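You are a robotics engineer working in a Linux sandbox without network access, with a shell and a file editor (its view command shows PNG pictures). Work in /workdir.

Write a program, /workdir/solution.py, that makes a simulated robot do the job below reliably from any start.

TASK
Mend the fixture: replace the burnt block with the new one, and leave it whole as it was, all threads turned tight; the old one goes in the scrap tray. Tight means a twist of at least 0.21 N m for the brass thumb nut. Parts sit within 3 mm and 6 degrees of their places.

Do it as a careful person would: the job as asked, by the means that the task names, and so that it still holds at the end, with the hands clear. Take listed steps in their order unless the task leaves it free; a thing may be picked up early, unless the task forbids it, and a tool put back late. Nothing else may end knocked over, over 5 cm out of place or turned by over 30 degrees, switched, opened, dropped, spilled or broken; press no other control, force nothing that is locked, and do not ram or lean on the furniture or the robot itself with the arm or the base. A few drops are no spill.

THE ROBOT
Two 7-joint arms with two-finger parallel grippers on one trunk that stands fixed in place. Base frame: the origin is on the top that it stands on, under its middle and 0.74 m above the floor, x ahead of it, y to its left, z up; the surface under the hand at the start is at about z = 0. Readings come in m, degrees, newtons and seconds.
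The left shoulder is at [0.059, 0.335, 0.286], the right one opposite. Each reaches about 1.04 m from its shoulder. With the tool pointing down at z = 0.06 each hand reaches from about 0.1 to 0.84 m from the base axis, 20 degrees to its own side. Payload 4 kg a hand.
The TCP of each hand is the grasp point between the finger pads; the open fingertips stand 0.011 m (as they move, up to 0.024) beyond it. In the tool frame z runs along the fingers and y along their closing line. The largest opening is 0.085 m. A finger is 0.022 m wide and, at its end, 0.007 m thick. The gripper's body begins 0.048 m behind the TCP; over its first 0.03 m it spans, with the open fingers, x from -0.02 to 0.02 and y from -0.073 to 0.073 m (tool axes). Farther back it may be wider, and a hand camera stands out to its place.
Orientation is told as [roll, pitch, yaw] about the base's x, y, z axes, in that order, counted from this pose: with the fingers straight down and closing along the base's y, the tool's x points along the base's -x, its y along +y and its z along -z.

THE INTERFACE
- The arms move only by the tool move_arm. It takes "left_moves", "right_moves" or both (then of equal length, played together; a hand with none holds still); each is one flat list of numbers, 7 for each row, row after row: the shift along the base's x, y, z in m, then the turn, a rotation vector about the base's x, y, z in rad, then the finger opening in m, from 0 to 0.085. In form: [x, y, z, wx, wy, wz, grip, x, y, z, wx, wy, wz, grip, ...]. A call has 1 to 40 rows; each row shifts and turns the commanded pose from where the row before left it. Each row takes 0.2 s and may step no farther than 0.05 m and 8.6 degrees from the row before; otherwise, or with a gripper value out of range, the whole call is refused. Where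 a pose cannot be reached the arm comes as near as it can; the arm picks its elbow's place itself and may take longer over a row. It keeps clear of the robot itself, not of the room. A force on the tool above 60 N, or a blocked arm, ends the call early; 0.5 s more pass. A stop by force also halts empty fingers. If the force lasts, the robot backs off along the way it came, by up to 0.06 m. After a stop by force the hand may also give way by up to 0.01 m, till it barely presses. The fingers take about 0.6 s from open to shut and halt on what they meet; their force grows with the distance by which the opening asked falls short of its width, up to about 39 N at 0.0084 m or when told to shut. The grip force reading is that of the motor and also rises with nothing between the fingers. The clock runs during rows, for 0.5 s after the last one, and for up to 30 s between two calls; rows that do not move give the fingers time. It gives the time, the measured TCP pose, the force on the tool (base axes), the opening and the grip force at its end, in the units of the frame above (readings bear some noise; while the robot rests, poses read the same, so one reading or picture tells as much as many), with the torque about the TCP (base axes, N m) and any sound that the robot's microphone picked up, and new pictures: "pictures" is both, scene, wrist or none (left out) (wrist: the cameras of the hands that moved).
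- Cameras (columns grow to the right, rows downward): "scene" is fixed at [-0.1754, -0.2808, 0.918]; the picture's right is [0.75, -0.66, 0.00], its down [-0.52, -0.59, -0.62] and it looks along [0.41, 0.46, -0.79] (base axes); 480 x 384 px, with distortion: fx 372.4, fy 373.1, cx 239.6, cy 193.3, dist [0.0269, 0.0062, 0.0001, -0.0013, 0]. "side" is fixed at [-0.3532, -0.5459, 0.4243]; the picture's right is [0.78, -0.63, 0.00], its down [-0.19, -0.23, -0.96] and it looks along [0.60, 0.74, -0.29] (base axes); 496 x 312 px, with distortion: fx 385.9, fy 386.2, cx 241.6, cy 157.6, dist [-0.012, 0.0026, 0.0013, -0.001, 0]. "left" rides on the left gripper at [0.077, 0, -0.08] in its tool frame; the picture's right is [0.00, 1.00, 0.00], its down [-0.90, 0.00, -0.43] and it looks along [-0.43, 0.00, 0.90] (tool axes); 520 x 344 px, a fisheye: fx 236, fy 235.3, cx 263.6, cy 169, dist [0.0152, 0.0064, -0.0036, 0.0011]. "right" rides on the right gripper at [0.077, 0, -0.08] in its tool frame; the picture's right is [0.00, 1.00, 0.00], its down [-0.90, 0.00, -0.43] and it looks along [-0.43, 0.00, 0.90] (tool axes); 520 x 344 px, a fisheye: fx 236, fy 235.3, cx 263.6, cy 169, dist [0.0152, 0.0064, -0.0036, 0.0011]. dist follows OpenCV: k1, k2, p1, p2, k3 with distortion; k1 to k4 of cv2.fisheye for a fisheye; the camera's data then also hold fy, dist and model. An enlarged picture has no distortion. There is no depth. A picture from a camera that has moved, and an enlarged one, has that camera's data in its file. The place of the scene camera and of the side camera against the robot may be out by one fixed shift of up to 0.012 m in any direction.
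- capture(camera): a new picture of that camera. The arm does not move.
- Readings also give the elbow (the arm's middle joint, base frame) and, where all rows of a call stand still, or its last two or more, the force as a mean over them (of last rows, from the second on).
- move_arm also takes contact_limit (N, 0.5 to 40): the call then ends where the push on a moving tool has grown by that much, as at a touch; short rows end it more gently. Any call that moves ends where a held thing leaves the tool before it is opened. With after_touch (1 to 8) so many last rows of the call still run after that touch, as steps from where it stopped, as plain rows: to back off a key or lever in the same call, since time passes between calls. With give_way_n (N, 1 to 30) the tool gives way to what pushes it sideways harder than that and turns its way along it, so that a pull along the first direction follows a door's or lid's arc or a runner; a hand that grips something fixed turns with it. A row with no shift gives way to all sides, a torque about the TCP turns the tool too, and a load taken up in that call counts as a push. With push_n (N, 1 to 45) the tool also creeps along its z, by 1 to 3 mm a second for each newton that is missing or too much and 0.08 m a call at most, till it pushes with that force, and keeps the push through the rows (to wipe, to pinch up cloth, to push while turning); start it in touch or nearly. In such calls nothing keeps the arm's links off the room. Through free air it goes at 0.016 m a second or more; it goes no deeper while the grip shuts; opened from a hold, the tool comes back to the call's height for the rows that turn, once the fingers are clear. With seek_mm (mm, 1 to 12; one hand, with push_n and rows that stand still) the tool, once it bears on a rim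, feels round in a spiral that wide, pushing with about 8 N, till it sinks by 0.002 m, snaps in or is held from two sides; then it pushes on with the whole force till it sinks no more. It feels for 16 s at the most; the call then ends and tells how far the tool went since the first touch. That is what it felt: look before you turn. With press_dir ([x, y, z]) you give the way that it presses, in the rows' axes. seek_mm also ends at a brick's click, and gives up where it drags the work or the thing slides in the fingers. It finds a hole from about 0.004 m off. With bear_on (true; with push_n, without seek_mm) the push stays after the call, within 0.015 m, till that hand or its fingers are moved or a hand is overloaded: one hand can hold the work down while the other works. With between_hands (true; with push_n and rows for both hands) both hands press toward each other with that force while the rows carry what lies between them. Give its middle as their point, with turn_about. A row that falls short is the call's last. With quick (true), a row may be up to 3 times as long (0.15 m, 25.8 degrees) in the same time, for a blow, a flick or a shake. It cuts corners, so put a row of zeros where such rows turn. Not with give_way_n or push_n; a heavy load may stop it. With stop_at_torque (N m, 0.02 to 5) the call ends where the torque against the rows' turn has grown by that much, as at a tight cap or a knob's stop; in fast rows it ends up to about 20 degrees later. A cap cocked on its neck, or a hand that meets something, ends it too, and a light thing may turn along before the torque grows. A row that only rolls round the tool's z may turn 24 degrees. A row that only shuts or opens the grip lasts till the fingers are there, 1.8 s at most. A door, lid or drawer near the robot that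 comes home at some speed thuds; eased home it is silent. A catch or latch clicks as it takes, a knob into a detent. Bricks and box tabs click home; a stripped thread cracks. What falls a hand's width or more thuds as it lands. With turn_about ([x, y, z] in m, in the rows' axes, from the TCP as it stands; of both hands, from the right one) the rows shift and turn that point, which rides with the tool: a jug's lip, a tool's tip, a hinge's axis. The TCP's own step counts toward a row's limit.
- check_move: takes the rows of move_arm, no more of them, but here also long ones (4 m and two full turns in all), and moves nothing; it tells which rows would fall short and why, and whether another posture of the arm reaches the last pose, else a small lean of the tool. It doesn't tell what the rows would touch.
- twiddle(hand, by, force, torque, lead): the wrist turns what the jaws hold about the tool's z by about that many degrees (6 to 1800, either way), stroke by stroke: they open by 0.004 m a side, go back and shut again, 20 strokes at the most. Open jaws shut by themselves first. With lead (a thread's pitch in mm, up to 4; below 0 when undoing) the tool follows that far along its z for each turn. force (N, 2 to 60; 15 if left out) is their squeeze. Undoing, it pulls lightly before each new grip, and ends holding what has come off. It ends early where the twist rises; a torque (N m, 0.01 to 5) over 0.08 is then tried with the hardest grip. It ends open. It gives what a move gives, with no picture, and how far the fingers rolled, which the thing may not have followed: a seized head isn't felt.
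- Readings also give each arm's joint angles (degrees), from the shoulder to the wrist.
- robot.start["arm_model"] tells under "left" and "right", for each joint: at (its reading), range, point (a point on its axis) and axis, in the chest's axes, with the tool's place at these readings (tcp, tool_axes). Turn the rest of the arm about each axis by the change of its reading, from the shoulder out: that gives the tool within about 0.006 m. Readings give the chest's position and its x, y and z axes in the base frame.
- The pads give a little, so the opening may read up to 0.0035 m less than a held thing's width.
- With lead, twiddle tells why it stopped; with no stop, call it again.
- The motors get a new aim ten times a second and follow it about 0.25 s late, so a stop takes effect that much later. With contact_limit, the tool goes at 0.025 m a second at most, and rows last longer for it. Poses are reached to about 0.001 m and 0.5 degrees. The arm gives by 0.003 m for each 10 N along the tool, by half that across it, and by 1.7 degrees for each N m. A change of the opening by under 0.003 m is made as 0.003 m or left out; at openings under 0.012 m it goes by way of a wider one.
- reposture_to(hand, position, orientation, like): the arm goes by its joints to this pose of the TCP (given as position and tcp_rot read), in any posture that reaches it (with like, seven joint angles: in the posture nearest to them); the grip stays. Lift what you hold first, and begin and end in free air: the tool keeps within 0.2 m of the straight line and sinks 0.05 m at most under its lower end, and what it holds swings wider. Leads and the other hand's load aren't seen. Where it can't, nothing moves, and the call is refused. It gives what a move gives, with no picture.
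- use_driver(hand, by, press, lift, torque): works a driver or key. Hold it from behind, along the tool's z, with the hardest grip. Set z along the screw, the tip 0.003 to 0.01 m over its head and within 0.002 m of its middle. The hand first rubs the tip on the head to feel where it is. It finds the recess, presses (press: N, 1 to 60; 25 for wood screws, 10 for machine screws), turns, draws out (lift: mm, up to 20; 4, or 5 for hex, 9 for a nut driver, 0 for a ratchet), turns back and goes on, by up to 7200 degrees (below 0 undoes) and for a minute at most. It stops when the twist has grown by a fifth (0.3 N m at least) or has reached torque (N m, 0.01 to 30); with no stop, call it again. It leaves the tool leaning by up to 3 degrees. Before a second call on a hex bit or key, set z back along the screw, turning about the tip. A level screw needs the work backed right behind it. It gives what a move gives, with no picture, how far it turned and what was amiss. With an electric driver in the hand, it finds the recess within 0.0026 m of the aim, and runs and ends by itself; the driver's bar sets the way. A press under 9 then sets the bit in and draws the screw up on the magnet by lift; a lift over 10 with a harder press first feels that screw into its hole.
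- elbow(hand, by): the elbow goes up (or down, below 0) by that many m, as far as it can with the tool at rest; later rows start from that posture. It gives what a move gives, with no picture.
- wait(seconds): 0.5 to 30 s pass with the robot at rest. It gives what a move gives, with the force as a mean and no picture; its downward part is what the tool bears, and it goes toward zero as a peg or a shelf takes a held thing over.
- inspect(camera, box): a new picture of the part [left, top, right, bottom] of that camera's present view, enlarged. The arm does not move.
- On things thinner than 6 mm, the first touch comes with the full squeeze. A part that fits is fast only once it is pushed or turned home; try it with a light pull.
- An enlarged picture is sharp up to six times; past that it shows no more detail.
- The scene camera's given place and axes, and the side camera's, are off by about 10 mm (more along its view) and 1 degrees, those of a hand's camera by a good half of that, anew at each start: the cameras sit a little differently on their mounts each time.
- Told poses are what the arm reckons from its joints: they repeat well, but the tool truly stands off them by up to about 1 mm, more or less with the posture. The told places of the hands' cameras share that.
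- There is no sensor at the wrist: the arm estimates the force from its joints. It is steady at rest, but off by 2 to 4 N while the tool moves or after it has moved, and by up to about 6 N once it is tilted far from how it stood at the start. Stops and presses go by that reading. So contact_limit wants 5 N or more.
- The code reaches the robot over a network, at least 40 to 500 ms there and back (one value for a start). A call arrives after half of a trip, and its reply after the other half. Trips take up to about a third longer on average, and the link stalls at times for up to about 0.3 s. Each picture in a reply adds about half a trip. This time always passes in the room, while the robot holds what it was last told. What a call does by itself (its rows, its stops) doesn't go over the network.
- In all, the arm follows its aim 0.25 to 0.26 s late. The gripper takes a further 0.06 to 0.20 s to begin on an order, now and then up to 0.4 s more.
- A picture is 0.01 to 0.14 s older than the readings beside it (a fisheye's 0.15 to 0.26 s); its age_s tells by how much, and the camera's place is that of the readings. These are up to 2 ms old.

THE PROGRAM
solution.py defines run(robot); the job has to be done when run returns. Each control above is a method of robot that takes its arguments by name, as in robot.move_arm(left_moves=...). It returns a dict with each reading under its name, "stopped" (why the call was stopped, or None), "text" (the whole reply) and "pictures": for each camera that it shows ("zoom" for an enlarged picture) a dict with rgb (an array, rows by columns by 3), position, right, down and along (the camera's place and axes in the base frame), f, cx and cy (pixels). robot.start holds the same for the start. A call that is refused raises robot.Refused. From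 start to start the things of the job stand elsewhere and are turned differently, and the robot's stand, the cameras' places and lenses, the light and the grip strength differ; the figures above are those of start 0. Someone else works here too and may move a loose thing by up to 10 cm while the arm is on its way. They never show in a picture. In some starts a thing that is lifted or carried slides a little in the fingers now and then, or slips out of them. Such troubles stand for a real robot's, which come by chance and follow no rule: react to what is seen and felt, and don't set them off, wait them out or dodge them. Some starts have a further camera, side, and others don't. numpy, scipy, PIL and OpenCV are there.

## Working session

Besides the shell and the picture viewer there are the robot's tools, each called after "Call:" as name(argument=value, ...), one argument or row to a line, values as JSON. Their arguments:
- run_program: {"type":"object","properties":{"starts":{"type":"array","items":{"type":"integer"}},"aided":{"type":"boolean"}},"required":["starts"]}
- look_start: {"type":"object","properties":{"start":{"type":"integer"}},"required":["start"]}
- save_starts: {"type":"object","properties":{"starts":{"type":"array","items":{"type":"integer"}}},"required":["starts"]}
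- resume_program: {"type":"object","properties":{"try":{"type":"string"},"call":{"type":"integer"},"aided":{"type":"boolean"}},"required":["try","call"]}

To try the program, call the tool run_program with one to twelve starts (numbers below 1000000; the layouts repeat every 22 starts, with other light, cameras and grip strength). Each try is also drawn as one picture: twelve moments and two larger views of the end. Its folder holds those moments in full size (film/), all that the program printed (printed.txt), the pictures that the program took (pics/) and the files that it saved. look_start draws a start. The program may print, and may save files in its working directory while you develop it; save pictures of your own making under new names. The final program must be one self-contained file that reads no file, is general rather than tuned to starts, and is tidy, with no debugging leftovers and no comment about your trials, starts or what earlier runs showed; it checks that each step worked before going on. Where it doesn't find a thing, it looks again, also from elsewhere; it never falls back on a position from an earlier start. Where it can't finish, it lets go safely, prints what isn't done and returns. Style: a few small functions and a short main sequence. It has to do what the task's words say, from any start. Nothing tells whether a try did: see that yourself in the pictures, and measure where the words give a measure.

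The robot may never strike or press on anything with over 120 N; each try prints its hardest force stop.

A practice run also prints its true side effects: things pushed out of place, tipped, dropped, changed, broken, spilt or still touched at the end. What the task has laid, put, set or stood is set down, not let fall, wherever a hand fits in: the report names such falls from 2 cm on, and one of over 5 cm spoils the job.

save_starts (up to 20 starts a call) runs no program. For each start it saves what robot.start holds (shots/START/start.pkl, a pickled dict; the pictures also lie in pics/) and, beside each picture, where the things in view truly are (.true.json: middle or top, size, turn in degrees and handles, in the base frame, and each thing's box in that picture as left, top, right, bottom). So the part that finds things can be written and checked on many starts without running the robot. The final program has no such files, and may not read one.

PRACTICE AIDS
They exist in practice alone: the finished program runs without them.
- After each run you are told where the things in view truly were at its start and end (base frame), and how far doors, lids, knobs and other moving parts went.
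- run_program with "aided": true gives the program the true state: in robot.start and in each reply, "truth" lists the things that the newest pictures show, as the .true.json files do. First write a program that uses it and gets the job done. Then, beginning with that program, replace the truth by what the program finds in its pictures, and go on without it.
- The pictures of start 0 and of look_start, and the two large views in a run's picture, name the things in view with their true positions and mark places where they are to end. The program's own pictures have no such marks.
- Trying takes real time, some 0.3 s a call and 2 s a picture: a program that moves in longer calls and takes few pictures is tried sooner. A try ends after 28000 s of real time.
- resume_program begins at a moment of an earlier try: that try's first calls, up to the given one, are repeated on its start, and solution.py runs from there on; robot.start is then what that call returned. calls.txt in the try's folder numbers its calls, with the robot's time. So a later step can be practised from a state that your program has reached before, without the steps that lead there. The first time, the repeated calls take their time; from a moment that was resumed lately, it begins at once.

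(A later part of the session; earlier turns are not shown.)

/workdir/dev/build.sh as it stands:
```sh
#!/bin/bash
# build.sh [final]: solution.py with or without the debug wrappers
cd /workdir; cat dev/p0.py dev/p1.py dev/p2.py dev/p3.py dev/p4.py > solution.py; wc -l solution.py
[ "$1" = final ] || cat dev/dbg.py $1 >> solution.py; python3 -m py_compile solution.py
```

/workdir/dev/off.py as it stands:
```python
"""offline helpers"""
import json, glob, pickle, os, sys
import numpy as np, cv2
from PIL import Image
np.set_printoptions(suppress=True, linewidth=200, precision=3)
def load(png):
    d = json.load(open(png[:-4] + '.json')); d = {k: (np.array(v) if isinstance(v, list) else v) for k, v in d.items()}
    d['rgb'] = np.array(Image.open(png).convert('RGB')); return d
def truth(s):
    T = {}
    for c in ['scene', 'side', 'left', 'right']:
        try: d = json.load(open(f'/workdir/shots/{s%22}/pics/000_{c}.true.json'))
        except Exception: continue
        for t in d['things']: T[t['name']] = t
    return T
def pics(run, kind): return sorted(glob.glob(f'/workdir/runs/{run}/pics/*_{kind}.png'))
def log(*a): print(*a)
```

```bash
cd /workdir; cat dev/dbg.py; cat dev/drop.py; cat dev/lg.sh; cat dev/dm.sh
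```

```text
# ---- debug wrappers (dev only) ----
import pickle, time, functools, warnings
warnings.filterwarnings('ignore', message='Gimbal')
np.set_printoptions(suppress=True, linewidth=200)
_f = open('log.txt', 'w')
def log(*a): print(*a, file=_f, flush=True)
TRUTH, STATE = {}, dict(tag='', part=None, job=None, t=0)
NAMES = {'nest plate': 'blue nest plate', 'spacer': 'black spacer', 'thumb nut': 'brass thumb nut'}
RISE = {'fixture base': 0.019, 'new block': 0.003, 'burnt block': 0.003, 'nest plate': 0.002, 'press bar': -0.013, 'thumb nut': -0.0027}
def note_truth(reply):
    seen = {}
    for t in reply.get('truth', []) or []:
        if 'drawer' not in t['name'] and 'centre' in t: seen.setdefault(t['name'], []).append(t)
    TRUTH.update(seen)
def show(part, at=None):
    at = part.frame if at is None else at
    c = (at @ [0, 0, RISE.get(part.name, 0), 1])[:3]; ts = TRUTH.get(NAMES.get(part.name, part.name), []); out = ''
    if ts:
        t = min(ts, key=lambda t: np.linalg.norm(c - t['centre']))
        out = f"e {((t['centre'] - c) * 1000).round(1)}" + ('' if part.round else f" yaw {(t['yaw'] - np.degrees(pose_of(at)[5]) + 90) % 180 - 90:.1f}") + f" tilt {t.get('tilt')}"
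    return f"{part.name} {(c * 1000).round().astype(int)} lean {np.degrees(lean(at)):.0f} {out}"
class Spy:
    def __init__(s, robot): s.r = robot; s.start = robot.start; s.Refused = robot.Refused
    def __getattr__(s, name):
        def call(**k):
            try: reply = getattr(s.r, name)(**k)
            except s.r.Refused as e: log('REFUSED', name, str(e)[:300]); raise
            note_truth(reply); STATE['n'] = STATE.get('n', 0) + 1
            side = k.get('hand') or ('left' if 'left_moves' in k else 'right' if 'right_moves' in k else None)
            if side:
                get = lambda n: np.array(reply[side + '_' + n]); STATE['t'] = reply['time']
                extra = [l for l in reply['text'].split('\n') if not l.startswith(('left_', 'right_', 'chest', 'time', 'stop')) and 'joints allow' not in l]
                log('  ', side[0], STATE['n'], reply['time'], (get('position') * 1000).round(1), get('tcp_rot'), 'F', get('force'), 'T', get('wrist_torque')[2], 'o', round(float(get('opening')) * 1000, 1), get('gripper_force'),
                    'q', get('joint angles').round().astype(int), *([f'!{name}'] if name == 'twiddle' else ['!seek'] if 'seek_mm' in k else []), (reply['stopped'] or '').split('; the comm')[0].replace('the force on the tool changed by as much as was asked', 'CONTACT'), *[e[:300] for e in extra])
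                if 'left the tool' in (reply['stopped'] or ''): print('DROP', STATE['part'].name, STATE['tag'], get('position'))
            return reply
        return call
def wrap_method(cls, name, before=None, after=None):
    inner = getattr(cls, name)
    @functools.wraps(inner)
    def outer(*a, **k):
        old = STATE['tag']
        if before: before(*a, **k)
        try: out = inner(*a, **k)
        except Trouble as t:
            if not getattr(t, 'told', 0): t.told = 1; log('TROUBLE', t, '|', show(STATE['part']) if STATE['part'] else ''); STATE.setdefault('troubles', []).append(str(t))
            raise
        finally: STATE['tag'] = old
        if after: after(out, *a, **k)
        return out
    setattr(cls, name, outer)
def tagged(name, which=0):
    def before(job, *a, **k):
        STATE['tag'] = name; STATE['job'] = job
        if which is not None: STATE['part'] = a[which]
        if name in ('bring', 'undo', 'tighten', 'find'): log('==', name, a[0].name, STATE['t'])
    return before
def kept(view, arm, points=None):
    part = STATE['part']
    if part is None or not hasattr(view, 'picture'): return
    job = STATE['job']
    with open('kept.pkl', 'ab') as f:
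        pickle.dump(dict(tag=STATE['tag'], name=part.name, at=part.frame, mount=arm.mount, colour=arm.bench_colour, hand=arm.frame, truth=dict(TRUTH), zoom=points is not None, side=arm.side,
                         parts=[(p.name, p.frame, p is part, p.on is job.base) for p in job.bench.parts], fixed=job.bench.fixed.astype(np.float16) if STATE['tag'] == 'find' and points is None else None,
                         picture={k: v for k, v in view.picture.items() if k != 'rgb'}, png=cv2.imencode('.png', view.picture['rgb'])[1]), f)
wrap_method(Arm, 'look', after=kept)
wrap_method(Part, 'fit', after=lambda out, part, views, at, *a, **k: STATE['tag'] not in ('calibrate', 'refit') and log('fit', STATE['tag'], len(views), show(part, out[1]), 'by', ((out[1] - at)[:3, 3] * 1000).round(1), 'seen', round(out[0], 2)))
wrap_method(Part, 'refit', lambda *a, **k: STATE.update(tag='refit'), lambda out, part, views, at, *a, **k: log('refit', STATE['tag'], len(views), *a[1:], show(part, out[1]), 'by', ((out[1] - at)[:3, 3] * 1000).round(1), 'seen', round(out[0], 2)))
wrap_method(Bench, 'search', after=lambda out, bench, views, part, *a: log('search', show(part, out[1]), round(float(out[0]), 2)))
wrap_method(Job, 'survey', tagged('survey', None), lambda out, job: log('main', job.main.side))
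wrap_method(Job, 'calibrate', tagged('calibrate'), lambda out, job, thing, arm: log('calib', arm.side, show(thing), (pose_of(arm.mount) * 1000).round(1)))
wrap_method(Job, 'keep_room', after=lambda out, job: log('kept', [(w, p.mean(0).round(2)) for w, p in job.bench.kept]))
wrap_method(Job, 'plan', after=lambda out, job, part, goals, on=None: log('plan', len(goals), *([out[0].side, 'from', pose_of(part.frame @ out[1]).round(2), 'to', pose_of(out[2] @ out[1]).round(2)] if out else ['none'])))
wrap_method(Job, 'travel')
for n in ('bring', 'undo', 'tighten', 'locate'): wrap_method(Job, n, tagged(n))
wrap_method(Job, 'find', tagged('find'), lambda out, job, part: log('FOUND', show(part)))
for n in ('pick', 'put'): wrap_method(Job, n, tagged(n, 1))
_run = run
def run(robot):
    try: _run(Spy(robot))
    except Exception as e:
        import traceback; log(traceback.format_exc()); print('CRASH', repr(e)[:150], [(f.name, f.lineno) for f in traceback.extract_tb(e.__traceback__) if f.name != 'outer'][-3:])
    print('t', STATE['t'], 'troubles', [t[:40] for t in STATE.get('troubles', [])][:8])

# ---- forced drops (dev only) ----
CHANCE = dict.fromkeys(['thumb nut', 'spacer', 'nest plate', 'press bar', 'new block', 'burnt block'], 0.6)
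_get = Spy.__getattr__
def _getattr(s, name):
    call = _get(s, name)
    if name != 'move_arm': return call
    def move(**k):
        if not STATE.get('armed') or STATE['tag'] != 'put': return call(**k)
        key = [n for n in k if n.endswith('_moves')][0]; rows = np.reshape(k[key], (-1, 7)); STATE['armed'] = 0
        gap = rows[0, 6]; rows = rows[:int(STATE['rng'].integers(1, len(rows))) + 3].copy(); rows[-3:, 6] = min(gap + 0.022, 0.085)
        call(**{key: rows.ravel().tolist()}); reply = dict(call(**{key: [0.0] * 6 + [gap]})); reply['stopped'] = 'the held thing left the tool'
        log('FORCED', STATE['part'].name, np.round(reply[key[:-5] + 'position'], 3)); STATE['dropped'] = 1
        return reply
    return move
Spy.__getattr__ = _getattr
_insist = Job.insist
def insist(job, step, part, *where):
    if step.__name__ == 'tighten': return
    rng = STATE.setdefault('rng', np.random.default_rng(int(job.robot.start['pictures']['scene']['rgb'].sum()) + SEED))
    STATE.update(armed=step.__name__ == 'bring' and rng.random() < CHANCE[part.name], dropped=0, first=None); n = len(STATE.setdefault('troubles', [])); t = STATE['t']
    try: _insist(job, step, part, *where); out = 'ok'
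    except Trouble as e:
        out = 'FAIL'; job.let_go()
        if part.on in job.arms: part.note(part.frame)
    if STATE['dropped'] or len(STATE['troubles']) > n: log('OUT', out, part.name, 'back' if where else 'off', 'drop' * STATE['dropped'], round(STATE['t'] - t), '|', STATE['first'], '|', [x.replace(part.name, '')[:24] for x in STATE['troubles'][n + STATE['dropped']:]][:5])
    if out == 'FAIL' and where and part.name not in ('thumb nut', 'burnt block'): raise Trouble('stop')
Job.insist = insist
def _first(out, job, part):
    if not STATE.get('first'): STATE['first'] = show(part)[len(part.name):]
wrap_method(Job, 'find', after=_first)
SEED = 1
#!/bin/bash
# lg.sh run [width]: short log
grep -v -E "^   [lr] .*\] $" runs/$1/log.txt | sed 's/ q \[[^]]*\]//; s/  */ /g; s/\[ /[/g; s/stopped in row/row/; s/([a-z]* hand)//' | cut -c1-${2:-170}
#!/bin/bash
cd /workdir; rm -f /tmp/dm*.txt; timeout 575 python3 dev/dropmock.py "$@" 2>&1 | sed 's/thumb nut//; s/the arm was stopped /stop/g; s/there is no clear wa/noclear/g; s/there is no way to m/noway/g; s/cpu [0-9]*//' | cut -c1-130
```

```bash
cd /workdir; time python3 dev/mock.py $(cat dev/all.txt) 2>&1 | cut -c1-220
```

```text
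22 llrnrrrnrrrrrrrrrr [15, 15, '-', '-', 15, 15, 15] ['8/2', '10/3', '8/6'] [] rc 18 4 main ri t 1620.2000000000075 troubles [] cpu 37
23 llrrrrrrrrrrrrrr [30] ['5/2', '5/-1', '4/-0'] [] rc 24 8 main ri t 1704.000000000006 troubles [] cpu 37
46 lllllllllllllll [30] ['18/1', '12/2', '11/-3'] [] rc 13 2 main le t 2080.000000000022 troubles [] cpu 37
25 rrllllllllllllll [] ['4/2', '8/-2', '2/-1'] [] rc 16 4 main le t 1858.0000000000064 troubles [] cpu 37
26 rrllllllllllllll [30] ['9/-2', '5/-3', '10/-3'] [] rc 15 6 main le t 1836.599999999984 troubles [] cpu 37
27 llrrrrrrrrrrrrrr [] ['6/2', '2/-1', '4/7'] [] rc 16 6 main ri t 1761.7999999999852 troubles [] cpu 34
28 llrrrrrrrrrrrrrr [15, 15, 30] ['10/-0', '8/-1', '8/6'] [] rc 20 4 main ri t 1855.40000000001 troubles [] cpu 36
29 lllllnllllllllll ['-', 15] ['13/2', '22/1', '17/-2'] [] rc 18 11 main le t 1734.1999999999855 troubles [] cpu 34
30 llrrrrrrrrrrrrrr [30] ['6/2', '6/1', '22/-6'] [] rc 11 3 main ri t 1844.8000000000022 troubles [] cpu 40
31 llrrrrrrrrrrrrrr [15] ['7/2', '16/-2', '10/-0'] [] rc 28 7 main ri t 2365.600000000015 troubles [] cpu 38
32 llllllllllllllll [30] ['18/-4', '11/2', '8/-2'] ['MAST'] rc 19 6 main le t 1953.6000000000056 troubles ['the arm was stopped on its way'] cpu 36
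33 lllllllllllllll [15] ['6/2', '17/-2', '9/3'] [] rc 22 4 main le t 1551.1999999999991 troubles [] cpu 36
34 llrnrrrrrrrrrrrrr ['-'] ['5/2', '12/1', '7/0'] [] rc 29 10 main ri t 2150.800000000012 troubles [] cpu 37
33 lllllllllllllll [15] ['6/2', '17/-2', '9/3'] [] rc 22 4 main le t 1551.1999999999991 troubles [] cpu 36
35 llrrrrrrrrrrrrrr [] ['9/2', '5/3', '7/3'] [] rc 14 5 main ri t 1620.799999999994 troubles [] cpu 37
36 llllllllllllll [] ['6/2', '9/0', '11/-7'] [] rc 12 2 main le t 1813.9999999999875 troubles [] cpu 34
37 rrrrrrrrrrrrrrr [30] ['17/-0', '14/1', '11/0'] [] rc 31 4 main ri t 1959.7999999999888 troubles [] cpu 35
38 llrrrrrrrrrrrrrr [] ['23/-0', '19/2', '19/1'] [] rc 12 7 main ri t 1995.6000000000022 troubles [] cpu 35
17 llrrrrrrrrrrrrrr [15, 15] ['17/2', '22/-2', '14/-5'] [] rc 13 7 main ri t 1772.80000000001 troubles [] cpu 34
40 rrllllllllllllll [] ['18/2', '4/1', '11/-1'] [] rc 17 5 main le t 1660.9999999999925 troubles [] cpu 36
41 llrrrrrrrrrrrrrr [] ['3/2', '6/2', '5/-7'] [] rc 38 6 main ri t 1903.9999999999857 troubles [] cpu 33
21 llrrrrrrrrrrrrrr [] ['11/2', '8/-1', '10/1'] [] rc 12 5 main ri t 1403.1999999999923 troubles [] cpu 33
real	6m32.648s
user	11m23.965s
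sys	0m52.389s
```

```bash
cd /workdir; dev/build.sh
```

```text
949 solution.py
```

Call:
run_program(
  starts=[53,57,63,50,52,48,76,56,62,60,59,61],
  aided=true,
)

```text
start 53: the program ran to its end; ended at 241 s after 114 calls; force stops 0; side effects: none; picture: runs/028_start53/film.png
truly, at the start (base frame, m): fixture base middle [0.151, 0.117, 0.071], turned -81.0 degrees; new block middle [0.108, -0.189, 0.015], turned -65.0 degrees; blue nest plate middle [0.151, 0.117, 0.083], turned -81.0 degrees; black spacer middle [0.139, 0.192, 0.1], turned -81.0 degrees; black spacer middle [0.162, 0.043, 0.1], turned -81.0 degrees; press bar middle [0.151, 0.117, 0.112], turned -81.0 degrees; brass thumb nut middle [0.139, 0.192, 0.133], turned -81.0 degrees; brass thumb nut middle [0.162, 0.043, 0.133], turned -81.0 degrees; burnt block middle [0.151, 0.117, 0.067], turned -81.0 degrees; scrap tray top [0.235, -0.26, 0.004], turned -90.0 degrees; bottom left small parts cabinet drawer middle [0.565, -0.005, 0.339], slid to 0.0 (shut 0.0, open 0.125); third left small parts cabinet drawer middle [0.565, -0.005, 0.412], slid to 0.0 (shut 0.0, open 0.125); bottom second small parts cabinet drawer middle [0.565, -0.102, 0.339], slid to 0.0 (shut 0.0, open 0.125); third second small parts cabinet drawer middle [0.565, -0.102, 0.412], slid to 0.0 (shut 0.0, open 0.125); second left small parts cabinet drawer middle [0.565, -0.005, 0.485], slid to 0.0 (shut 0.0, open 0.125); second second small parts cabinet drawer middle [0.565, -0.102, 0.485], slid to 0.0 (shut 0.0, open 0.125)
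truly, at the end (base frame, m): fixture base middle [0.151, 0.117, 0.071], turned -81.0 degrees; new block middle [0.108, -0.189, 0.015], turned -65.0 degrees; blue nest plate middle [0.151, 0.117, 0.083], turned -81.0 degrees; black spacer middle [0.139, 0.192, 0.1], turned -81.0 degrees; black spacer middle [0.162, 0.043, 0.1], turned -81.0 degrees; press bar middle [0.151, 0.117, 0.112], turned -81.0 degrees; brass thumb nut middle [0.139, 0.192, 0.133], turned -81.0 degrees; brass thumb nut middle [0.162, 0.043, 0.133], turned -81.0 degrees; burnt block middle [0.151, 0.117, 0.067], turned -81.0 degrees; scrap tray top [0.235, -0.26, 0.004], turned -90.0 degrees; scrap tray middle [0.235, -0.26, 0.015], turned -90.0 degrees; top right small parts cabinet drawer middle [0.565, -0.296, 0.558], slid to 0.0 (shut 0.0, open 0.125); top third small parts cabinet drawer middle [0.565, -0.199, 0.558], slid to 0.0 (shut 0.0, open 0.125); second right small parts cabinet drawer middle [0.565, -0.296, 0.485], slid to 0.0 (shut 0.0, open 0.125); second third small parts cabinet drawer middle [0.565, -0.199, 0.485], slid to 0.0 (shut 0.0, open 0.125); top second small parts cabinet drawer middle [0.565, -0.102, 0.558], slid to 0.0 (shut 0.0, open 0.125)
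truly, parts that move: bottom left small parts cabinet drawer slides from 0 (shut) to 125 (open) mm: 0 at the start, 0 to 0 on the way, 0 at the end; third left small parts cabinet drawer slides from 0 (shut) to 125 (open) mm: 0 at the start, 0 to 0 on the way, 0 at the end; bottom second small parts cabinet drawer slides from 0 (shut) to 125 (open) mm: 0 at the start, 0 to 0 on the way, 0 at the end; third second small parts cabinet drawer slides from 0 (shut) to 125 (open) mm: 0 at the start, 0 to 0 on the way, 0 at the end; second left small parts cabinet drawer slides from 0 (shut) to 125 (open) mm: 0 at the start, 0 to 0 on the way, 0 at the end; second second small parts cabinet drawer slides from 0 (shut) to 125 (open) mm: 0 at the start, 0 to 0 on the way, 0 at the end; second right small parts cabinet drawer slides from 0 (shut) to 125 (open) mm: 0 at the start, 0 to 0 on the way, 0 at the end; third right small parts cabinet drawer slides from 0 (shut) to 125 (open) mm: 0 at the start, 0 to 0 on the way, 0 at the end
The fixture is not mended: the arm was stopped on its way
t 241.2 troubles ['the arm was stopped on its way', 'the arm was stopped on its way', 'the arm was stopped on its way', 'the arm was stopped on its way', 'the arm was stopped on its way', 'the arm was stopped on its way', 'the arm was stopped on its way', 'the arm was stopped on its way']

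start 57: the program ran to its end; ended at 3045 s after 1894 calls; force stops 0; side effects: none; picture: runs/028_start57/film.png
truly, at the start (base frame, m): fixture base middle [0.219, 0.119, 0.071], turned -80.0 degrees; new block middle [0.104, -0.185, 0.015], turned -103.0 degrees; blue nest plate middle [0.219, 0.119, 0.083], turned -80.0 degrees; black spacer middle [0.232, 0.045, 0.1], turned -80.0 degrees; press bar middle [0.219, 0.119, 0.112], turned -80.0 degrees; brass thumb nut middle [0.205, 0.192, 0.133], turned -80.0 degrees; brass thumb nut middle [0.232, 0.045, 0.133], turned -80.0 degrees; burnt block middle [0.219, 0.119, 0.067], turned -80.0 degrees; scrap tray top [0.235, -0.21, 0.004], turned -90.0 degrees; third second small parts cabinet drawer middle [0.565, -0.052, 0.412], slid to 0.0 (shut 0.0, open 0.125); bottom second small parts cabinet drawer middle [0.565, -0.052, 0.339], slid to 0.0 (shut 0.0, open 0.125); third left small parts cabinet drawer middle [0.565, 0.045, 0.412], slid to 0.0 (shut 0.0, open 0.125); bottom left small parts cabinet drawer middle [0.565, 0.045, 0.339], slid to 0.0 (shut 0.0, open 0.125); second second small parts cabinet drawer middle [0.565, -0.052, 0.485], slid to 0.0 (shut 0.0, open 0.125); second left small parts cabinet drawer middle [0.565, 0.045, 0.485], slid to 0.0 (shut 0.0, open 0.125); third third small parts cabinet drawer middle [0.565, -0.149, 0.412], slid to 0.0 (shut 0.0, open 0.125)
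truly, at the end (base frame, m): fixture base middle [0.221, 0.121, 0.071], turned -82.0 degrees; new block middle [0.221, 0.121, 0.067], turned -81.0 degrees; blue nest plate middle [0.221, 0.12, 0.083], turned -82.0 degrees; black spacer middle [0.21, 0.195, 0.1], turned -107.0 degrees; black spacer middle [0.232, 0.046, 0.1], turned -146.0 degrees; press bar middle [0.221, 0.121, 0.112], turned -81.0 degrees; brass thumb nut middle [0.211, 0.195, 0.133], turned -27.0 degrees; brass thumb nut middle [0.232, 0.046, 0.133], turned 38.0 degrees; burnt block middle [0.235, -0.179, 0.019], turned 180.0 degrees; scrap tray top [0.235, -0.21, 0.004], turned -90.0 degrees; top right small parts cabinet drawer middle [0.565, -0.246, 0.558], slid to 0.0 (shut 0.0, open 0.125); second right small parts cabinet drawer middle [0.565, -0.246, 0.485], slid to 0.0 (shut 0.0, open 0.125); top third small parts cabinet drawer middle [0.565, -0.149, 0.558], slid to 0.0 (shut 0.0, open 0.125); second third small parts cabinet drawer middle [0.565, -0.149, 0.485], slid to 0.0 (shut 0.0, open 0.125); third right small parts cabinet drawer middle [0.565, -0.246, 0.412], slid to 0.0 (shut 0.0, open 0.125); top second small parts cabinet drawer middle [0.565, -0.052, 0.558], slid to 0.0 (shut 0.0, open 0.125)
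truly, parts that move: third second small parts cabinet drawer slides from 0 (shut) to 125 (open) mm: 0 at the start, 0 to 0 on the way, 0 at the end; bottom second small parts cabinet drawer slides from 0 (shut) to 125 (open) mm: 0 at the start, 0 to 0 on the way, 0 at the end; third left small parts cabinet drawer slides from 0 (shut) to 125 (open) mm: 0 at the start, 0 to 0 on the way, 0 at the end; bottom left small parts cabinet drawer slides from 0 (shut) to 125 (open) mm: 0 at the start, 0 to 0 on the way, 0 at the end; second second small parts cabinet drawer slides from 0 (shut) to 125 (open) mm: 0 at the start, 0 to 0 on the way, 0 at the end; second left small parts cabinet drawer slides from 0 (shut) to 125 (open) mm: 0 at the start, 0 to 0 on the way, 0 at the end; third third small parts cabinet drawer slides from 0 (shut) to 125 (open) mm: 0 at the start, 0 to 0 on the way, 0 at the end; second right small parts cabinet drawer slides from 0 (shut) to 125 (open) mm: 0 at the start, 0 to 0 on the way, 0 at the end
t 3045.0 troubles ['the arm was stopped on its way', 'the arm was stopped on its way', 'the arm was stopped on its way', 'the arm was stopped on its way', 'the arm was stopped on its way', 'the arm was stopped on its way', 'the spacer is not where it was']

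start 63: the program ran to its end; ended at 2566 s after 1569 calls; force stops 0; side effects: none; picture: runs/028_start63/film.png
truly, at the start (base frame, m): fixture base middle [0.167, 0.029, 0.071], turned -119.0 degrees; new block middle [0.08, -0.208, 0.015], turned -110.0 degrees; blue nest plate middle [0.167, 0.029, 0.083], turned -119.0 degrees; black spacer middle [0.204, 0.095, 0.1], turned -119.0 degrees; black spacer middle [0.131, -0.037, 0.1], turned -119.0 degrees; press bar middle [0.167, 0.029, 0.112], turned -119.0 degrees; brass thumb nut middle [0.204, 0.095, 0.133], turned -119.0 degrees; brass thumb nut middle [0.131, -0.037, 0.133], turned -119.0 degrees; burnt block middle [0.167, 0.029, 0.067], turned -119.0 degrees; scrap tray top [0.235, -0.21, 0.004], turned -90.0 degrees; bottom left small parts cabinet drawer middle [0.565, 0.045, 0.339], slid to 0.0 (shut 0.0, open 0.125); third left small parts cabinet drawer middle [0.565, 0.045, 0.412], slid to 0.0 (shut 0.0, open 0.125); second left small parts cabinet drawer middle [0.565, 0.045, 0.485], slid to 0.0 (shut 0.0, open 0.125); bottom second small parts cabinet drawer middle [0.565, -0.052, 0.339], slid to 0.0 (shut 0.0, open 0.125); third second small parts cabinet drawer middle [0.565, -0.052, 0.412], slid to 0.0 (shut 0.0, open 0.125); third third small parts cabinet drawer middle [0.565, -0.149, 0.412], slid to 0.0 (shut 0.0, open 0.125)
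truly, at the end (base frame, m): fixture base middle [0.167, 0.031, 0.071], turned -118.0 degrees; new block middle [0.167, 0.03, 0.067], turned -118.0 degrees; blue nest plate middle [0.167, 0.031, 0.083], turned 62.0 degrees; black spacer middle [0.203, 0.097, 0.1], turned 146.0 degrees; black spacer middle [0.132, -0.035, 0.1], turned -148.0 degrees; press bar middle [0.167, 0.031, 0.112], turned -118.0 degrees; brass thumb nut middle [0.203, 0.097, 0.133], turned 157.0 degrees; brass thumb nut middle [0.132, -0.036, 0.133], turned -177.0 degrees; burnt block middle [0.221, -0.173, 0.019], turned -179.0 degrees; scrap tray top [0.235, -0.21, 0.004], turned -90.0 degrees; top right small parts cabinet drawer middle [0.565, -0.246, 0.558], slid to 0.0 (shut 0.0, open 0.125); second right small parts cabinet drawer middle [0.565, -0.246, 0.485], slid to 0.0 (shut 0.0, open 0.125); top third small parts cabinet drawer middle [0.565, -0.149, 0.558], slid to 0.0 (shut 0.0, open 0.125); second third small parts cabinet drawer middle [0.565, -0.149, 0.485], slid to 0.0 (shut 0.0, open 0.125); third right small parts cabinet drawer middle [0.565, -0.246, 0.412], slid to 0.0 (shut 0.0, open 0.125); top second small parts cabinet drawer middle [0.565, -0.052, 0.558], slid to 0.0 (shut 0.0, open 0.125)
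truly, parts that move: bottom left small parts cabinet drawer slides from 0 (shut) to 125 (open) mm: 0 at the start, 0 to 0 on the way, 0 at the end; third left small parts cabinet drawer slides from 0 (shut) to 125 (open) mm: 0 at the start, 0 to 0 on the way, 0 at the end; second left small parts cabinet drawer slides from 0 (shut) to 125 (open) mm: 0 at the start, 0 to 0 on the way, 0 at the end; bottom second small parts cabinet drawer slides from 0 (shut) to 125 (open) mm: 0 at the start, 0 to 0 on the way, 0 at the end; third second small parts cabinet drawer slides from 0 (shut) to 125 (open) mm: 0 at the start, 0 to 0 on the way, 0 at the end; third third small parts cabinet drawer slides from 0 (shut) to 125 (open) mm: 0 at the start, 0 to 0 on the way, 0 at the end; third right small parts cabinet drawer slides from 0 (shut) to 125 (open) mm: 0 at the start, 0 to 0 on the way, 0 at the end; second third small parts cabinet drawer slides from 0 (shut) to 125 (open) mm: 0 at the start, 0 to 0 on the way, 0 at the end
t 2565.8 troubles ['the spacer does not rest where it was pu', 'the nest plate is not where it was', 'a thumb nut is not tight']

start 50: the program ran to its end; ended at 2663 s after 1705 calls; force stops 0; side effects: none; picture: runs/028_start50/film.png
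truly, at the start (base frame, m): fixture base middle [0.187, 0.057, 0.071], turned -93.0 degrees; new block middle [-0.038, -0.107, 0.015], turned 103.0 degrees; blue nest plate middle [0.187, 0.057, 0.083], turned -93.0 degrees; black spacer middle [0.191, 0.131, 0.1], turned -93.0 degrees; black spacer middle [0.183, -0.018, 0.1], turned -93.0 degrees; press bar middle [0.187, 0.057, 0.112], turned -93.0 degrees; brass thumb nut middle [0.191, 0.131, 0.133], turned -93.0 degrees; brass thumb nut middle [0.183, -0.018, 0.133], turned -93.0 degrees; burnt block middle [0.187, 0.057, 0.067], turned -93.0 degrees; scrap tray top [0.146, -0.187, 0.004], turned -94.0 degrees; bottom second small parts cabinet drawer middle [0.515, -0.102, 0.339], slid to 0.0 (shut 0.0, open 0.125); third second small parts cabinet drawer middle [0.515, -0.102, 0.412], slid to 0.0 (shut 0.0, open 0.125); bottom left small parts cabinet drawer middle [0.515, -0.005, 0.339], slid to 0.0 (shut 0.0, open 0.125); third left small parts cabinet drawer middle [0.515, -0.005, 0.412], slid to 0.0 (shut 0.0, open 0.125); bottom third small parts cabinet drawer middle [0.515, -0.199, 0.339], slid to 0.0 (shut 0.0, open 0.125); third third small parts cabinet drawer middle [0.515, -0.199, 0.412], slid to 0.0 (shut 0.0, open 0.125)
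truly, at the end (base frame, m): fixture base middle [0.19, 0.058, 0.071], turned -94.0 degrees; new block middle [0.189, 0.059, 0.067], turned 86.0 degrees; blue nest plate middle [0.19, 0.058, 0.083], turned -95.0 degrees; black spacer middle [0.196, 0.134, 0.1], turned -1.0 degrees; black spacer middle [0.183, -0.016, 0.1], turned -92.0 degrees; press bar middle [0.189, 0.058, 0.112], turned -94.0 degrees; brass thumb nut middle [0.196, 0.133, 0.133], turned -9.0 degrees; brass thumb nut middle [0.184, -0.016, 0.133], turned 49.0 degrees; burnt block middle [0.143, -0.203, 0.019], turned -124.0 degrees; scrap tray top [0.146, -0.187, 0.004], turned -94.0 degrees; top right small parts cabinet drawer middle [0.515, -0.296, 0.558], slid to 0.0 (shut 0.0, open 0.125); top third small parts cabinet drawer middle [0.515, -0.199, 0.558], slid to 0.0 (shut 0.0, open 0.125); second right small parts cabinet drawer middle [0.515, -0.296, 0.485], slid to 0.0 (shut 0.0, open 0.125); second third small parts cabinet drawer middle [0.515, -0.199, 0.485], slid to 0.0 (shut 0.0, open 0.125); top second small parts cabinet drawer middle [0.515, -0.102, 0.558], slid to 0.0 (shut 0.0, open 0.125); third right small parts cabinet drawer middle [0.515, -0.296, 0.412], slid to 0.0 (shut 0.0, open 0.125)
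truly, parts that move: bottom second small parts cabinet drawer slides from 0 (shut) to 125 (open) mm: 0 at the start, 0 to 0 on the way, 0 at the end; third second small parts cabinet drawer slides from 0 (shut) to 125 (open) mm: 0 at the start, 0 to 0 on the way, 0 at the end; bottom left small parts cabinet drawer slides from 0 (shut) to 125 (open) mm: 0 at the start, 0 to 0 on the way, 0 at the end; third left small parts cabinet drawer slides from 0 (shut) to 125 (open) mm: 0 at the start, 0 to 0 on the way, 0 at the end; bottom third small parts cabinet drawer slides from 0 (shut) to 125 (open) mm: 0 at the start, 0 to 0 on the way, 0 at the end; third third small parts cabinet drawer slides from 0 (shut) to 125 (open) mm: 0 at the start, 0 to 0 on the way, 0 at the end; third right small parts cabinet drawer slides from 0 (shut) to 125 (open) mm: 0 at the start, 0 to 0 on the way, 0 at the end; bottom right small parts cabinet drawer slides from 0 (shut) to 125 (open) mm: 0 at the start, 0 to 0 on the way, 0 at the end
t 2663.2 troubles ['a thumb nut is not tight']

start 52: the program ran to its end; ended at 2425 s after 1482 calls; force stops 0; side effects: none; picture: runs/028_start52/film.png
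truly, at the start (base frame, m): fixture base middle [0.234, -0.033, 0.071], turned -95.0 degrees; new block middle [-0.005, -0.223, 0.015], turned -71.0 degrees; blue nest plate middle [0.234, -0.033, 0.083], turned -95.0 degrees; black spacer middle [0.241, 0.042, 0.1], turned -95.0 degrees; black spacer middle [0.227, -0.108, 0.1], turned -95.0 degrees; press bar middle [0.234, -0.033, 0.112], turned -95.0 degrees; brass thumb nut middle [0.241, 0.042, 0.133], turned -95.0 degrees; brass thumb nut middle [0.227, -0.108, 0.133], turned -95.0 degrees; burnt block middle [0.234, -0.033, 0.067], turned -95.0 degrees; scrap tray top [0.235, -0.31, 0.004], turned -90.0 degrees; third left small parts cabinet drawer middle [0.565, -0.055, 0.412], slid to 0.0 (shut 0.0, open 0.125); bottom left small parts cabinet drawer middle [0.565, -0.055, 0.339], slid to 0.0 (shut 0.0, open 0.125); bottom right small parts cabinet drawer middle [0.565, -0.346, 0.339], slid to 0.0 (shut 0.0, open 0.125); second left small parts cabinet drawer middle [0.565, -0.055, 0.485], slid to 0.0 (shut 0.0, open 0.125); third right small parts cabinet drawer middle [0.565, -0.346, 0.412], slid to 0.0 (shut 0.0, open 0.125); top left small parts cabinet drawer middle [0.565, -0.055, 0.558], slid to 0.0 (shut 0.0, open 0.125)
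truly, at the end (base frame, m): fixture base middle [0.234, -0.033, 0.071], turned -96.0 degrees; new block middle [0.234, -0.034, 0.067], turned -95.0 degrees; blue nest plate middle [0.234, -0.033, 0.083], turned -96.0 degrees; black spacer middle [0.242, 0.041, 0.1], turned -119.0 degrees; press bar middle [0.234, -0.033, 0.112], turned 85.0 degrees; brass thumb nut middle [0.241, 0.041, 0.133], turned -145.0 degrees; brass thumb nut middle [0.227, -0.108, 0.133], turned -45.0 degrees; burnt block middle [0.234, -0.325, 0.019], turned -60.0 degrees; scrap tray top [0.235, -0.31, 0.004], turned -90.0 degrees; top right small parts cabinet drawer middle [0.565, -0.346, 0.558], slid to 0.0 (shut 0.0, open 0.125); top third small parts cabinet drawer middle [0.565, -0.249, 0.558], slid to 0.0 (shut 0.0, open 0.125); second right small parts cabinet drawer middle [0.565, -0.346, 0.485], slid to 0.0 (shut 0.0, open 0.125); second third small parts cabinet drawer middle [0.565, -0.249, 0.485], slid to 0.0 (shut 0.0, open 0.125); top second small parts cabinet drawer middle [0.565, -0.152, 0.558], slid to 0.0 (shut 0.0, open 0.125); second second small parts cabinet drawer middle [0.565, -0.152, 0.485], slid to 0.0 (shut 0.0, open 0.125); third right small parts cabinet drawer middle [0.565, -0.346, 0.412], slid to 0.0 (shut 0.0, open 0.125)
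truly, parts that move: third left small parts cabinet drawer slides from 0 (shut) to 125 (open) mm: 0 at the start, 0 to 0 on the way, 0 at the end; bottom left small parts cabinet drawer slides from 0 (shut) to 125 (open) mm: 0 at the start, 0 to 0 on the way, 0 at the end; bottom right small parts cabinet drawer slides from 0 (shut) to 125 (open) mm: 0 at the start, 0 to 0 on the way, 0 at the end; second left small parts cabinet drawer slides from 0 (shut) to 125 (open) mm: 0 at the start, 0 to 0 on the way, 0 at the end; third right small parts cabinet drawer slides from 0 (shut) to 125 (open) mm: 0 at the start, 0 to 0 on the way, 0 at the end; top left small parts cabinet drawer slides from 0 (shut) to 125 (open) mm: 0 at the start, 0 to 0 on the way, 0 at the end; bottom third small parts cabinet drawer slides from 0 (shut) to 125 (open) mm: 0 at the start, 0 to 0 on the way, 0 at the end; second right small parts cabinet drawer slides from 0 (shut) to 125 (open) mm: 0 at the start, 0 to 0 on the way, 0 at the end
t 2425.4 troubles []

start 48: the program ran to its end; ended at 2327 s after 1408 calls; force stops 0; side effects: none; picture: runs/028_start48/film.png
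truly, at the start (base frame, m): fixture base middle [0.201, 0.577, 0.071], turned -125.0 degrees; new block middle [0.038, 0.203, 0.015], turned 77.0 degrees; blue nest plate middle [0.201, 0.577, 0.083], turned -125.0 degrees; black spacer middle [0.244, 0.638, 0.1], turned -125.0 degrees; black spacer middle [0.158, 0.516, 0.1], turned -125.0 degrees; press bar middle [0.201, 0.577, 0.112], turned -125.0 degrees; brass thumb nut middle [0.244, 0.638, 0.133], turned -125.0 degrees; brass thumb nut middle [0.158, 0.516, 0.133], turned -125.0 degrees; burnt block middle [0.201, 0.577, 0.067], turned -125.0 degrees; scrap tray top [0.224, 0.304, 0.004], turned -86.0 degrees; bottom right small parts cabinet drawer middle [0.565, 0.154, 0.339], slid to 0.0 (shut 0.0, open 0.125); third right small parts cabinet drawer middle [0.565, 0.154, 0.412], slid to 0.0 (shut 0.0, open 0.125); bottom third small parts cabinet drawer middle [0.565, 0.251, 0.339], slid to 0.0 (shut 0.0, open 0.125); second right small parts cabinet drawer middle [0.565, 0.154, 0.485], slid to 0.0 (shut 0.0, open 0.125); third third small parts cabinet drawer middle [0.565, 0.251, 0.412], slid to 0.0 (shut 0.0, open 0.125); second third small parts cabinet drawer middle [0.565, 0.251, 0.485], slid to 0.0 (shut 0.0, open 0.125)
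truly, at the end (base frame, m): fixture base middle [0.201, 0.577, 0.071], turned -125.0 degrees; new block middle [0.201, 0.578, 0.067], turned -125.0 degrees; blue nest plate middle [0.2, 0.577, 0.083], turned -125.0 degrees; black spacer middle [0.245, 0.638, 0.1], turned -126.0 degrees; black spacer middle [0.157, 0.515, 0.1], turned -128.0 degrees; press bar middle [0.201, 0.577, 0.112], turned -125.0 degrees; brass thumb nut middle [0.244, 0.638, 0.133], turned 131.0 degrees; brass thumb nut middle [0.158, 0.516, 0.133], turned 5.0 degrees; burnt block middle [0.226, 0.29, 0.019], turned 124.0 degrees; scrap tray top [0.224, 0.304, 0.004], turned -86.0 degrees; top second small parts cabinet drawer middle [0.565, 0.348, 0.558], slid to 0.0 (shut 0.0, open 0.125); top third small parts cabinet drawer middle [0.565, 0.251, 0.558], slid to 0.0 (shut 0.0, open 0.125); top left small parts cabinet drawer middle [0.565, 0.445, 0.558], slid to 0.0 (shut 0.0, open 0.125); second second small parts cabinet drawer middle [0.565, 0.348, 0.485], slid to 0.0 (shut 0.0, open 0.125); second third small parts cabinet drawer middle [0.565, 0.251, 0.485], slid to 0.0 (shut 0.0, open 0.125); top right small parts cabinet drawer middle [0.565, 0.154, 0.558], slid to 0.0 (shut 0.0, open 0.125)
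truly, parts that move: bottom right small parts cabinet drawer slides from 0 (shut) to 125 (open) mm: 0 at the start, 0 to 0 on the way, 0 at the end; third right small parts cabinet drawer slides from 0 (shut) to 125 (open) mm: 0 at the start, 0 to 0 on the way, 0 at the end; bottom third small parts cabinet drawer slides from 0 (shut) to 125 (open) mm: 0 at the start, 0 to 0 on the way, 0 at the end; second right small parts cabinet drawer slides from 0 (shut) to 125 (open) mm: 0 at the start, 0 to 0 on the way, 0 at the end; third third small parts cabinet drawer slides from 0 (shut) to 125 (open) mm: 0 at the start, 0 to 0 on the way, 0 at the end; second third small parts cabinet drawer slides from 0 (shut) to 125 (open) mm: 0 at the start, 0 to 0 on the way, 0 at the end; second second small parts cabinet drawer slides from 0 (shut) to 125 (open) mm: 0 at the start, 0 to 0 on the way, 0 at the end; third second small parts cabinet drawer slides from 0 (shut) to 125 (open) mm: 0 at the start, 0 to 0 on the way, 0 at the end
DROP new block put [0.2321 0.1231 0.1006]
t 2326.6 troubles ['the arm was stopped on its way']

start 76: the program ran to its end; ended at 3816 s after 2164 calls; force stops 0; side effects: none; picture: runs/028_start76/film.png
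truly, at the start (base frame, m): fixture base middle [0.202, -0.086, 0.071], turned 107.0 degrees; new block middle [-0.012, -0.132, 0.015], turned 168.0 degrees; blue nest plate middle [0.202, -0.086, 0.083], turned 107.0 degrees; black spacer middle [0.225, -0.158, 0.1], turned 107.0 degrees; black spacer middle [0.18, -0.014, 0.1], turned 107.0 degrees; press bar middle [0.202, -0.086, 0.112], turned 107.0 degrees; brass thumb nut middle [0.225, -0.158, 0.133], turned 107.0 degrees; brass thumb nut middle [0.18, -0.014, 0.133], turned 107.0 degrees; burnt block middle [0.202, -0.086, 0.067], turned 107.0 degrees; scrap tray top [0.015, 0.16, 0.004], turned 90.0 degrees
truly, at the end (base frame, m): fixture base middle [0.202, -0.086, 0.071], turned 107.0 degrees; new block middle [0.202, -0.087, 0.067], turned -72.0 degrees; blue nest plate middle [0.202, -0.087, 0.083], turned 107.0 degrees; black spacer middle [0.225, -0.158, 0.1], turned 23.0 degrees; black spacer middle [0.18, -0.015, 0.1], turned 146.0 degrees; press bar middle [0.202, -0.087, 0.112], turned 107.0 degrees; brass thumb nut middle [0.225, -0.158, 0.133], turned 117.0 degrees; brass thumb nut middle [0.18, -0.015, 0.133], turned 139.0 degrees; burnt block middle [0.015, 0.145, 0.019], turned 120.0 degrees; scrap tray top [0.015, 0.16, 0.004], turned 90.0 degrees
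truly, parts that move: bottom left small parts cabinet drawer slides from 0 (shut) to 125 (open) mm: 0 at the start, 0 to 0 on the way, 0 at the end; third left small parts cabinet drawer slides from 0 (shut) to 125 (open) mm: 0 at the start, 0 to 0 on the way, 0 at the end; bottom second small parts cabinet drawer slides from 0 (shut) to 125 (open) mm: 0 at the start, 0 to 0 on the way, 0 at the end; third second small parts cabinet drawer slides from 0 (shut) to 125 (open) mm: 0 at the start, 0 to 0 on the way, 0 at the end; second left small parts cabinet drawer slides from 0 (shut) to 125 (open) mm: 0 at the start, 0 to 0 on the way, 0 at the end; bottom third small parts cabinet drawer slides from 0 (shut) to 125 (open) mm: 0 at the start, 0 to 0 on the way, 0 at the end; bottom right small parts cabinet drawer slides from 0 (shut) to 125 (open) mm: 0 at the start, 0 to 0 on the way, 0 at the end
DROP spacer put [0.2098 0.1445 0.1251]
DROP nest plate put [ 0.2081 -0.4521  0.1038]
t 3815.7 troubles ['the new block has been moved', 'the arm was stopped on its way', 'the arm was stopped on its way', 'the nest plate did not go down']

start 56: the program ran to its end; ended at 2028 s after 1127 calls; force stops 0; side effects: none; picture: runs/028_start56/film.png
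truly, at the start (base frame, m): fixture base middle [0.196, 0.114, 0.071], turned -101.0 degrees; new block middle [0.011, -0.134, 0.015], turned 63.0 degrees; blue nest plate middle [0.196, 0.114, 0.083], turned -101.0 degrees; black spacer middle [0.21, 0.188, 0.1], turned -101.0 degrees; black spacer middle [0.182, 0.04, 0.1], turned -101.0 degrees; press bar middle [0.196, 0.114, 0.112], turned -101.0 degrees; brass thumb nut middle [0.21, 0.188, 0.133], turned -101.0 degrees; brass thumb nut middle [0.182, 0.04, 0.133], turned -101.0 degrees; burnt block middle [0.196, 0.114, 0.067], turned -101.0 degrees; scrap tray top [0.185, -0.16, 0.004], turned -90.0 degrees; bottom second small parts cabinet drawer middle [0.515, -0.002, 0.339], slid to 0.0 (shut 0.0, open 0.125); third second small parts cabinet drawer middle [0.515, -0.002, 0.412], slid to 0.0 (shut 0.0, open 0.125); bottom third small parts cabinet drawer middle [0.515, -0.099, 0.339], slid to 0.0 (shut 0.0, open 0.125); third third small parts cabinet drawer middle [0.515, -0.099, 0.412], slid to 0.0 (shut 0.0, open 0.125); second second small parts cabinet drawer middle [0.515, -0.002, 0.485], slid to 0.0 (shut 0.0, open 0.125); second third small parts cabinet drawer middle [0.515, -0.099, 0.485], slid to 0.0 (shut 0.0, open 0.125)
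truly, at the end (base frame, m): fixture base middle [0.194, 0.114, 0.071], turned -101.0 degrees; new block middle [0.195, 0.114, 0.067], turned -101.0 degrees; blue nest plate middle [0.195, 0.114, 0.083], turned -101.0 degrees; black spacer middle [0.209, 0.188, 0.1], turned -104.0 degrees; black spacer middle [0.18, 0.041, 0.1], turned 78.0 degrees; press bar middle [0.195, 0.114, 0.112], turned -101.0 degrees; brass thumb nut middle [0.209, 0.188, 0.133], turned 88.0 degrees; brass thumb nut middle [0.18, 0.04, 0.133], turned -2.0 degrees; burnt block middle [0.185, -0.13, 0.019], turned -180.0 degrees; scrap tray top [0.185, -0.16, 0.004], turned -90.0 degrees; top right small parts cabinet drawer middle [0.515, -0.196, 0.558], slid to 0.0 (shut 0.0, open 0.125); second right small parts cabinet drawer middle [0.515, -0.196, 0.485], slid to 0.0 (shut 0.0, open 0.125); top third small parts cabinet drawer middle [0.515, -0.099, 0.558], slid to 0.0 (shut 0.0, open 0.125); top left small parts cabinet drawer middle [0.515, 0.095, 0.558], slid to 0.0 (shut 0.0, open 0.125); third right small parts cabinet drawer middle [0.515, -0.196, 0.412], slid to 0.0 (shut 0.0, open 0.125); second third small parts cabinet drawer middle [0.515, -0.099, 0.485], slid to 0.0 (shut 0.0, open 0.125)
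truly, parts that move: bottom second small parts cabinet drawer slides from 0 (shut) to 125 (open) mm: 0 at the start, 0 to 0 on the way, 0 at the end; third second small parts cabinet drawer slides from 0 (shut) to 125 (open) mm: 0 at the start, 0 to 0 on the way, 0 at the end; bottom third small parts cabinet drawer slides from 0 (shut) to 125 (open) mm: 0 at the start, 0 to 0 on the way, 0 at the end; third third small parts cabinet drawer slides from 0 (shut) to 125 (open) mm: 0 at the start, 0 to 0 on the way, 0 at the end; second second small parts cabinet drawer slides from 0 (shut) to 125 (open) mm: 0 at the start, 0 to 0 on the way, 0 at the end; second third small parts cabinet drawer slides from 0 (shut) to 125 (open) mm: 0 at the start, 0 to 0 on the way, 0 at the end; bottom left small parts cabinet drawer slides from 0 (shut) to 125 (open) mm: 0 at the start, 0 to 0 on the way, 0 at the end; second right small parts cabinet drawer slides from 0 (shut) to 125 (open) mm: 0 at the start, 0 to 0 on the way, 0 at the end
t 2027.7 troubles []

start 62: the program ran to its end; ended at 2449 s after 1537 calls; force stops 0; side effects: none; picture: runs/028_start62/film.png
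truly, at the start (base frame, m): fixture base middle [0.151, 0.589, 0.071], turned -141.0 degrees; new block middle [0.012, 0.212, 0.015], turned -127.0 degrees; blue nest plate middle [0.151, 0.589, 0.083], turned -141.0 degrees; black spacer middle [0.209, 0.636, 0.1], turned -141.0 degrees; black spacer middle [0.093, 0.541, 0.1], turned -141.0 degrees; press bar middle [0.151, 0.589, 0.112], turned -141.0 degrees; brass thumb nut middle [0.209, 0.636, 0.133], turned -141.0 degrees; brass thumb nut middle [0.093, 0.541, 0.133], turned -141.0 degrees; burnt block middle [0.151, 0.589, 0.067], turned -141.0 degrees; scrap tray top [0.185, 0.14, 0.004], turned -90.0 degrees; bottom right small parts cabinet drawer middle [0.515, 0.105, 0.339], slid to 0.0 (shut 0.0, open 0.125); third right small parts cabinet drawer middle [0.515, 0.105, 0.412], slid to 0.0 (shut 0.0, open 0.125); bottom third small parts cabinet drawer middle [0.515, 0.202, 0.339], slid to 0.0 (shut 0.0, open 0.125); third third small parts cabinet drawer middle [0.515, 0.202, 0.412], slid to 0.0 (shut 0.0, open 0.125); second right small parts cabinet drawer middle [0.515, 0.105, 0.485], slid to 0.0 (shut 0.0, open 0.125); second third small parts cabinet drawer middle [0.515, 0.202, 0.485], slid to 0.0 (shut 0.0, open 0.125)
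truly, at the end (base frame, m): fixture base middle [0.149, 0.59, 0.071], turned -141.0 degrees; new block middle [0.15, 0.59, 0.067], turned -141.0 degrees; blue nest plate middle [0.149, 0.59, 0.083], turned -141.0 degrees; black spacer middle [0.207, 0.637, 0.1], turned -118.0 degrees; black spacer middle [0.091, 0.542, 0.1], turned -139.0 degrees; press bar middle [0.149, 0.59, 0.112], turned -141.0 degrees; brass thumb nut middle [0.208, 0.637, 0.133], turned -70.0 degrees; brass thumb nut middle [0.091, 0.542, 0.133], turned -46.0 degrees; burnt block middle [0.184, 0.124, 0.019], turned 90.0 degrees; scrap tray top [0.185, 0.14, 0.004], turned -90.0 degrees; top third small parts cabinet drawer middle [0.515, 0.202, 0.558], slid to 0.0 (shut 0.0, open 0.125); second second small parts cabinet drawer middle [0.515, 0.299, 0.485], slid to 0.0 (shut 0.0, open 0.125); second left small parts cabinet drawer middle [0.515, 0.396, 0.485], slid to 0.0 (shut 0.0, open 0.125); second third small parts cabinet drawer middle [0.515, 0.202, 0.485], slid to 0.0 (shut 0.0, open 0.125); top right small parts cabinet drawer middle [0.515, 0.105, 0.558], slid to 0.0 (shut 0.0, open 0.125); third second small parts cabinet drawer middle [0.515, 0.299, 0.412], slid to 0.0 (shut 0.0, open 0.125)
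truly, parts that move: bottom right small parts cabinet drawer slides from 0 (shut) to 125 (open) mm: 0 at the start, 0 to 0 on the way, 0 at the end; third right small parts cabinet drawer slides from 0 (shut) to 125 (open) mm: 0 at the start, 0 to 0 on the way, 0 at the end; bottom third small parts cabinet drawer slides from 0 (shut) to 125 (open) mm: 0 at the start, 0 to 0 on the way, 0 at the end; third third small parts cabinet drawer slides from 0 (shut) to 125 (open) mm: 0 at the start, 0 to 0 on the way, 0 at the end; second right small parts cabinet drawer slides from 0 (shut) to 125 (open) mm: 0 at the start, 0 to 0 on the way, 0 at the end; second third small parts cabinet drawer slides from 0 (shut) to 125 (open) mm: 0 at the start, 0 to 0 on the way, 0 at the end; second second small parts cabinet drawer slides from 0 (shut) to 125 (open) mm: 0 at the start, 0 to 0 on the way, 0 at the end; third second small parts cabinet drawer slides from 0 (shut) to 125 (open) mm: 0 at the start, 0 to 0 on the way, 0 at the end
t 2448.6 troubles ['the press bar does not rest where it was']

start 60: the program ran to its end; ended at 2706 s after 1526 calls; force stops 0; side effects: none; picture: runs/028_start60/film.png
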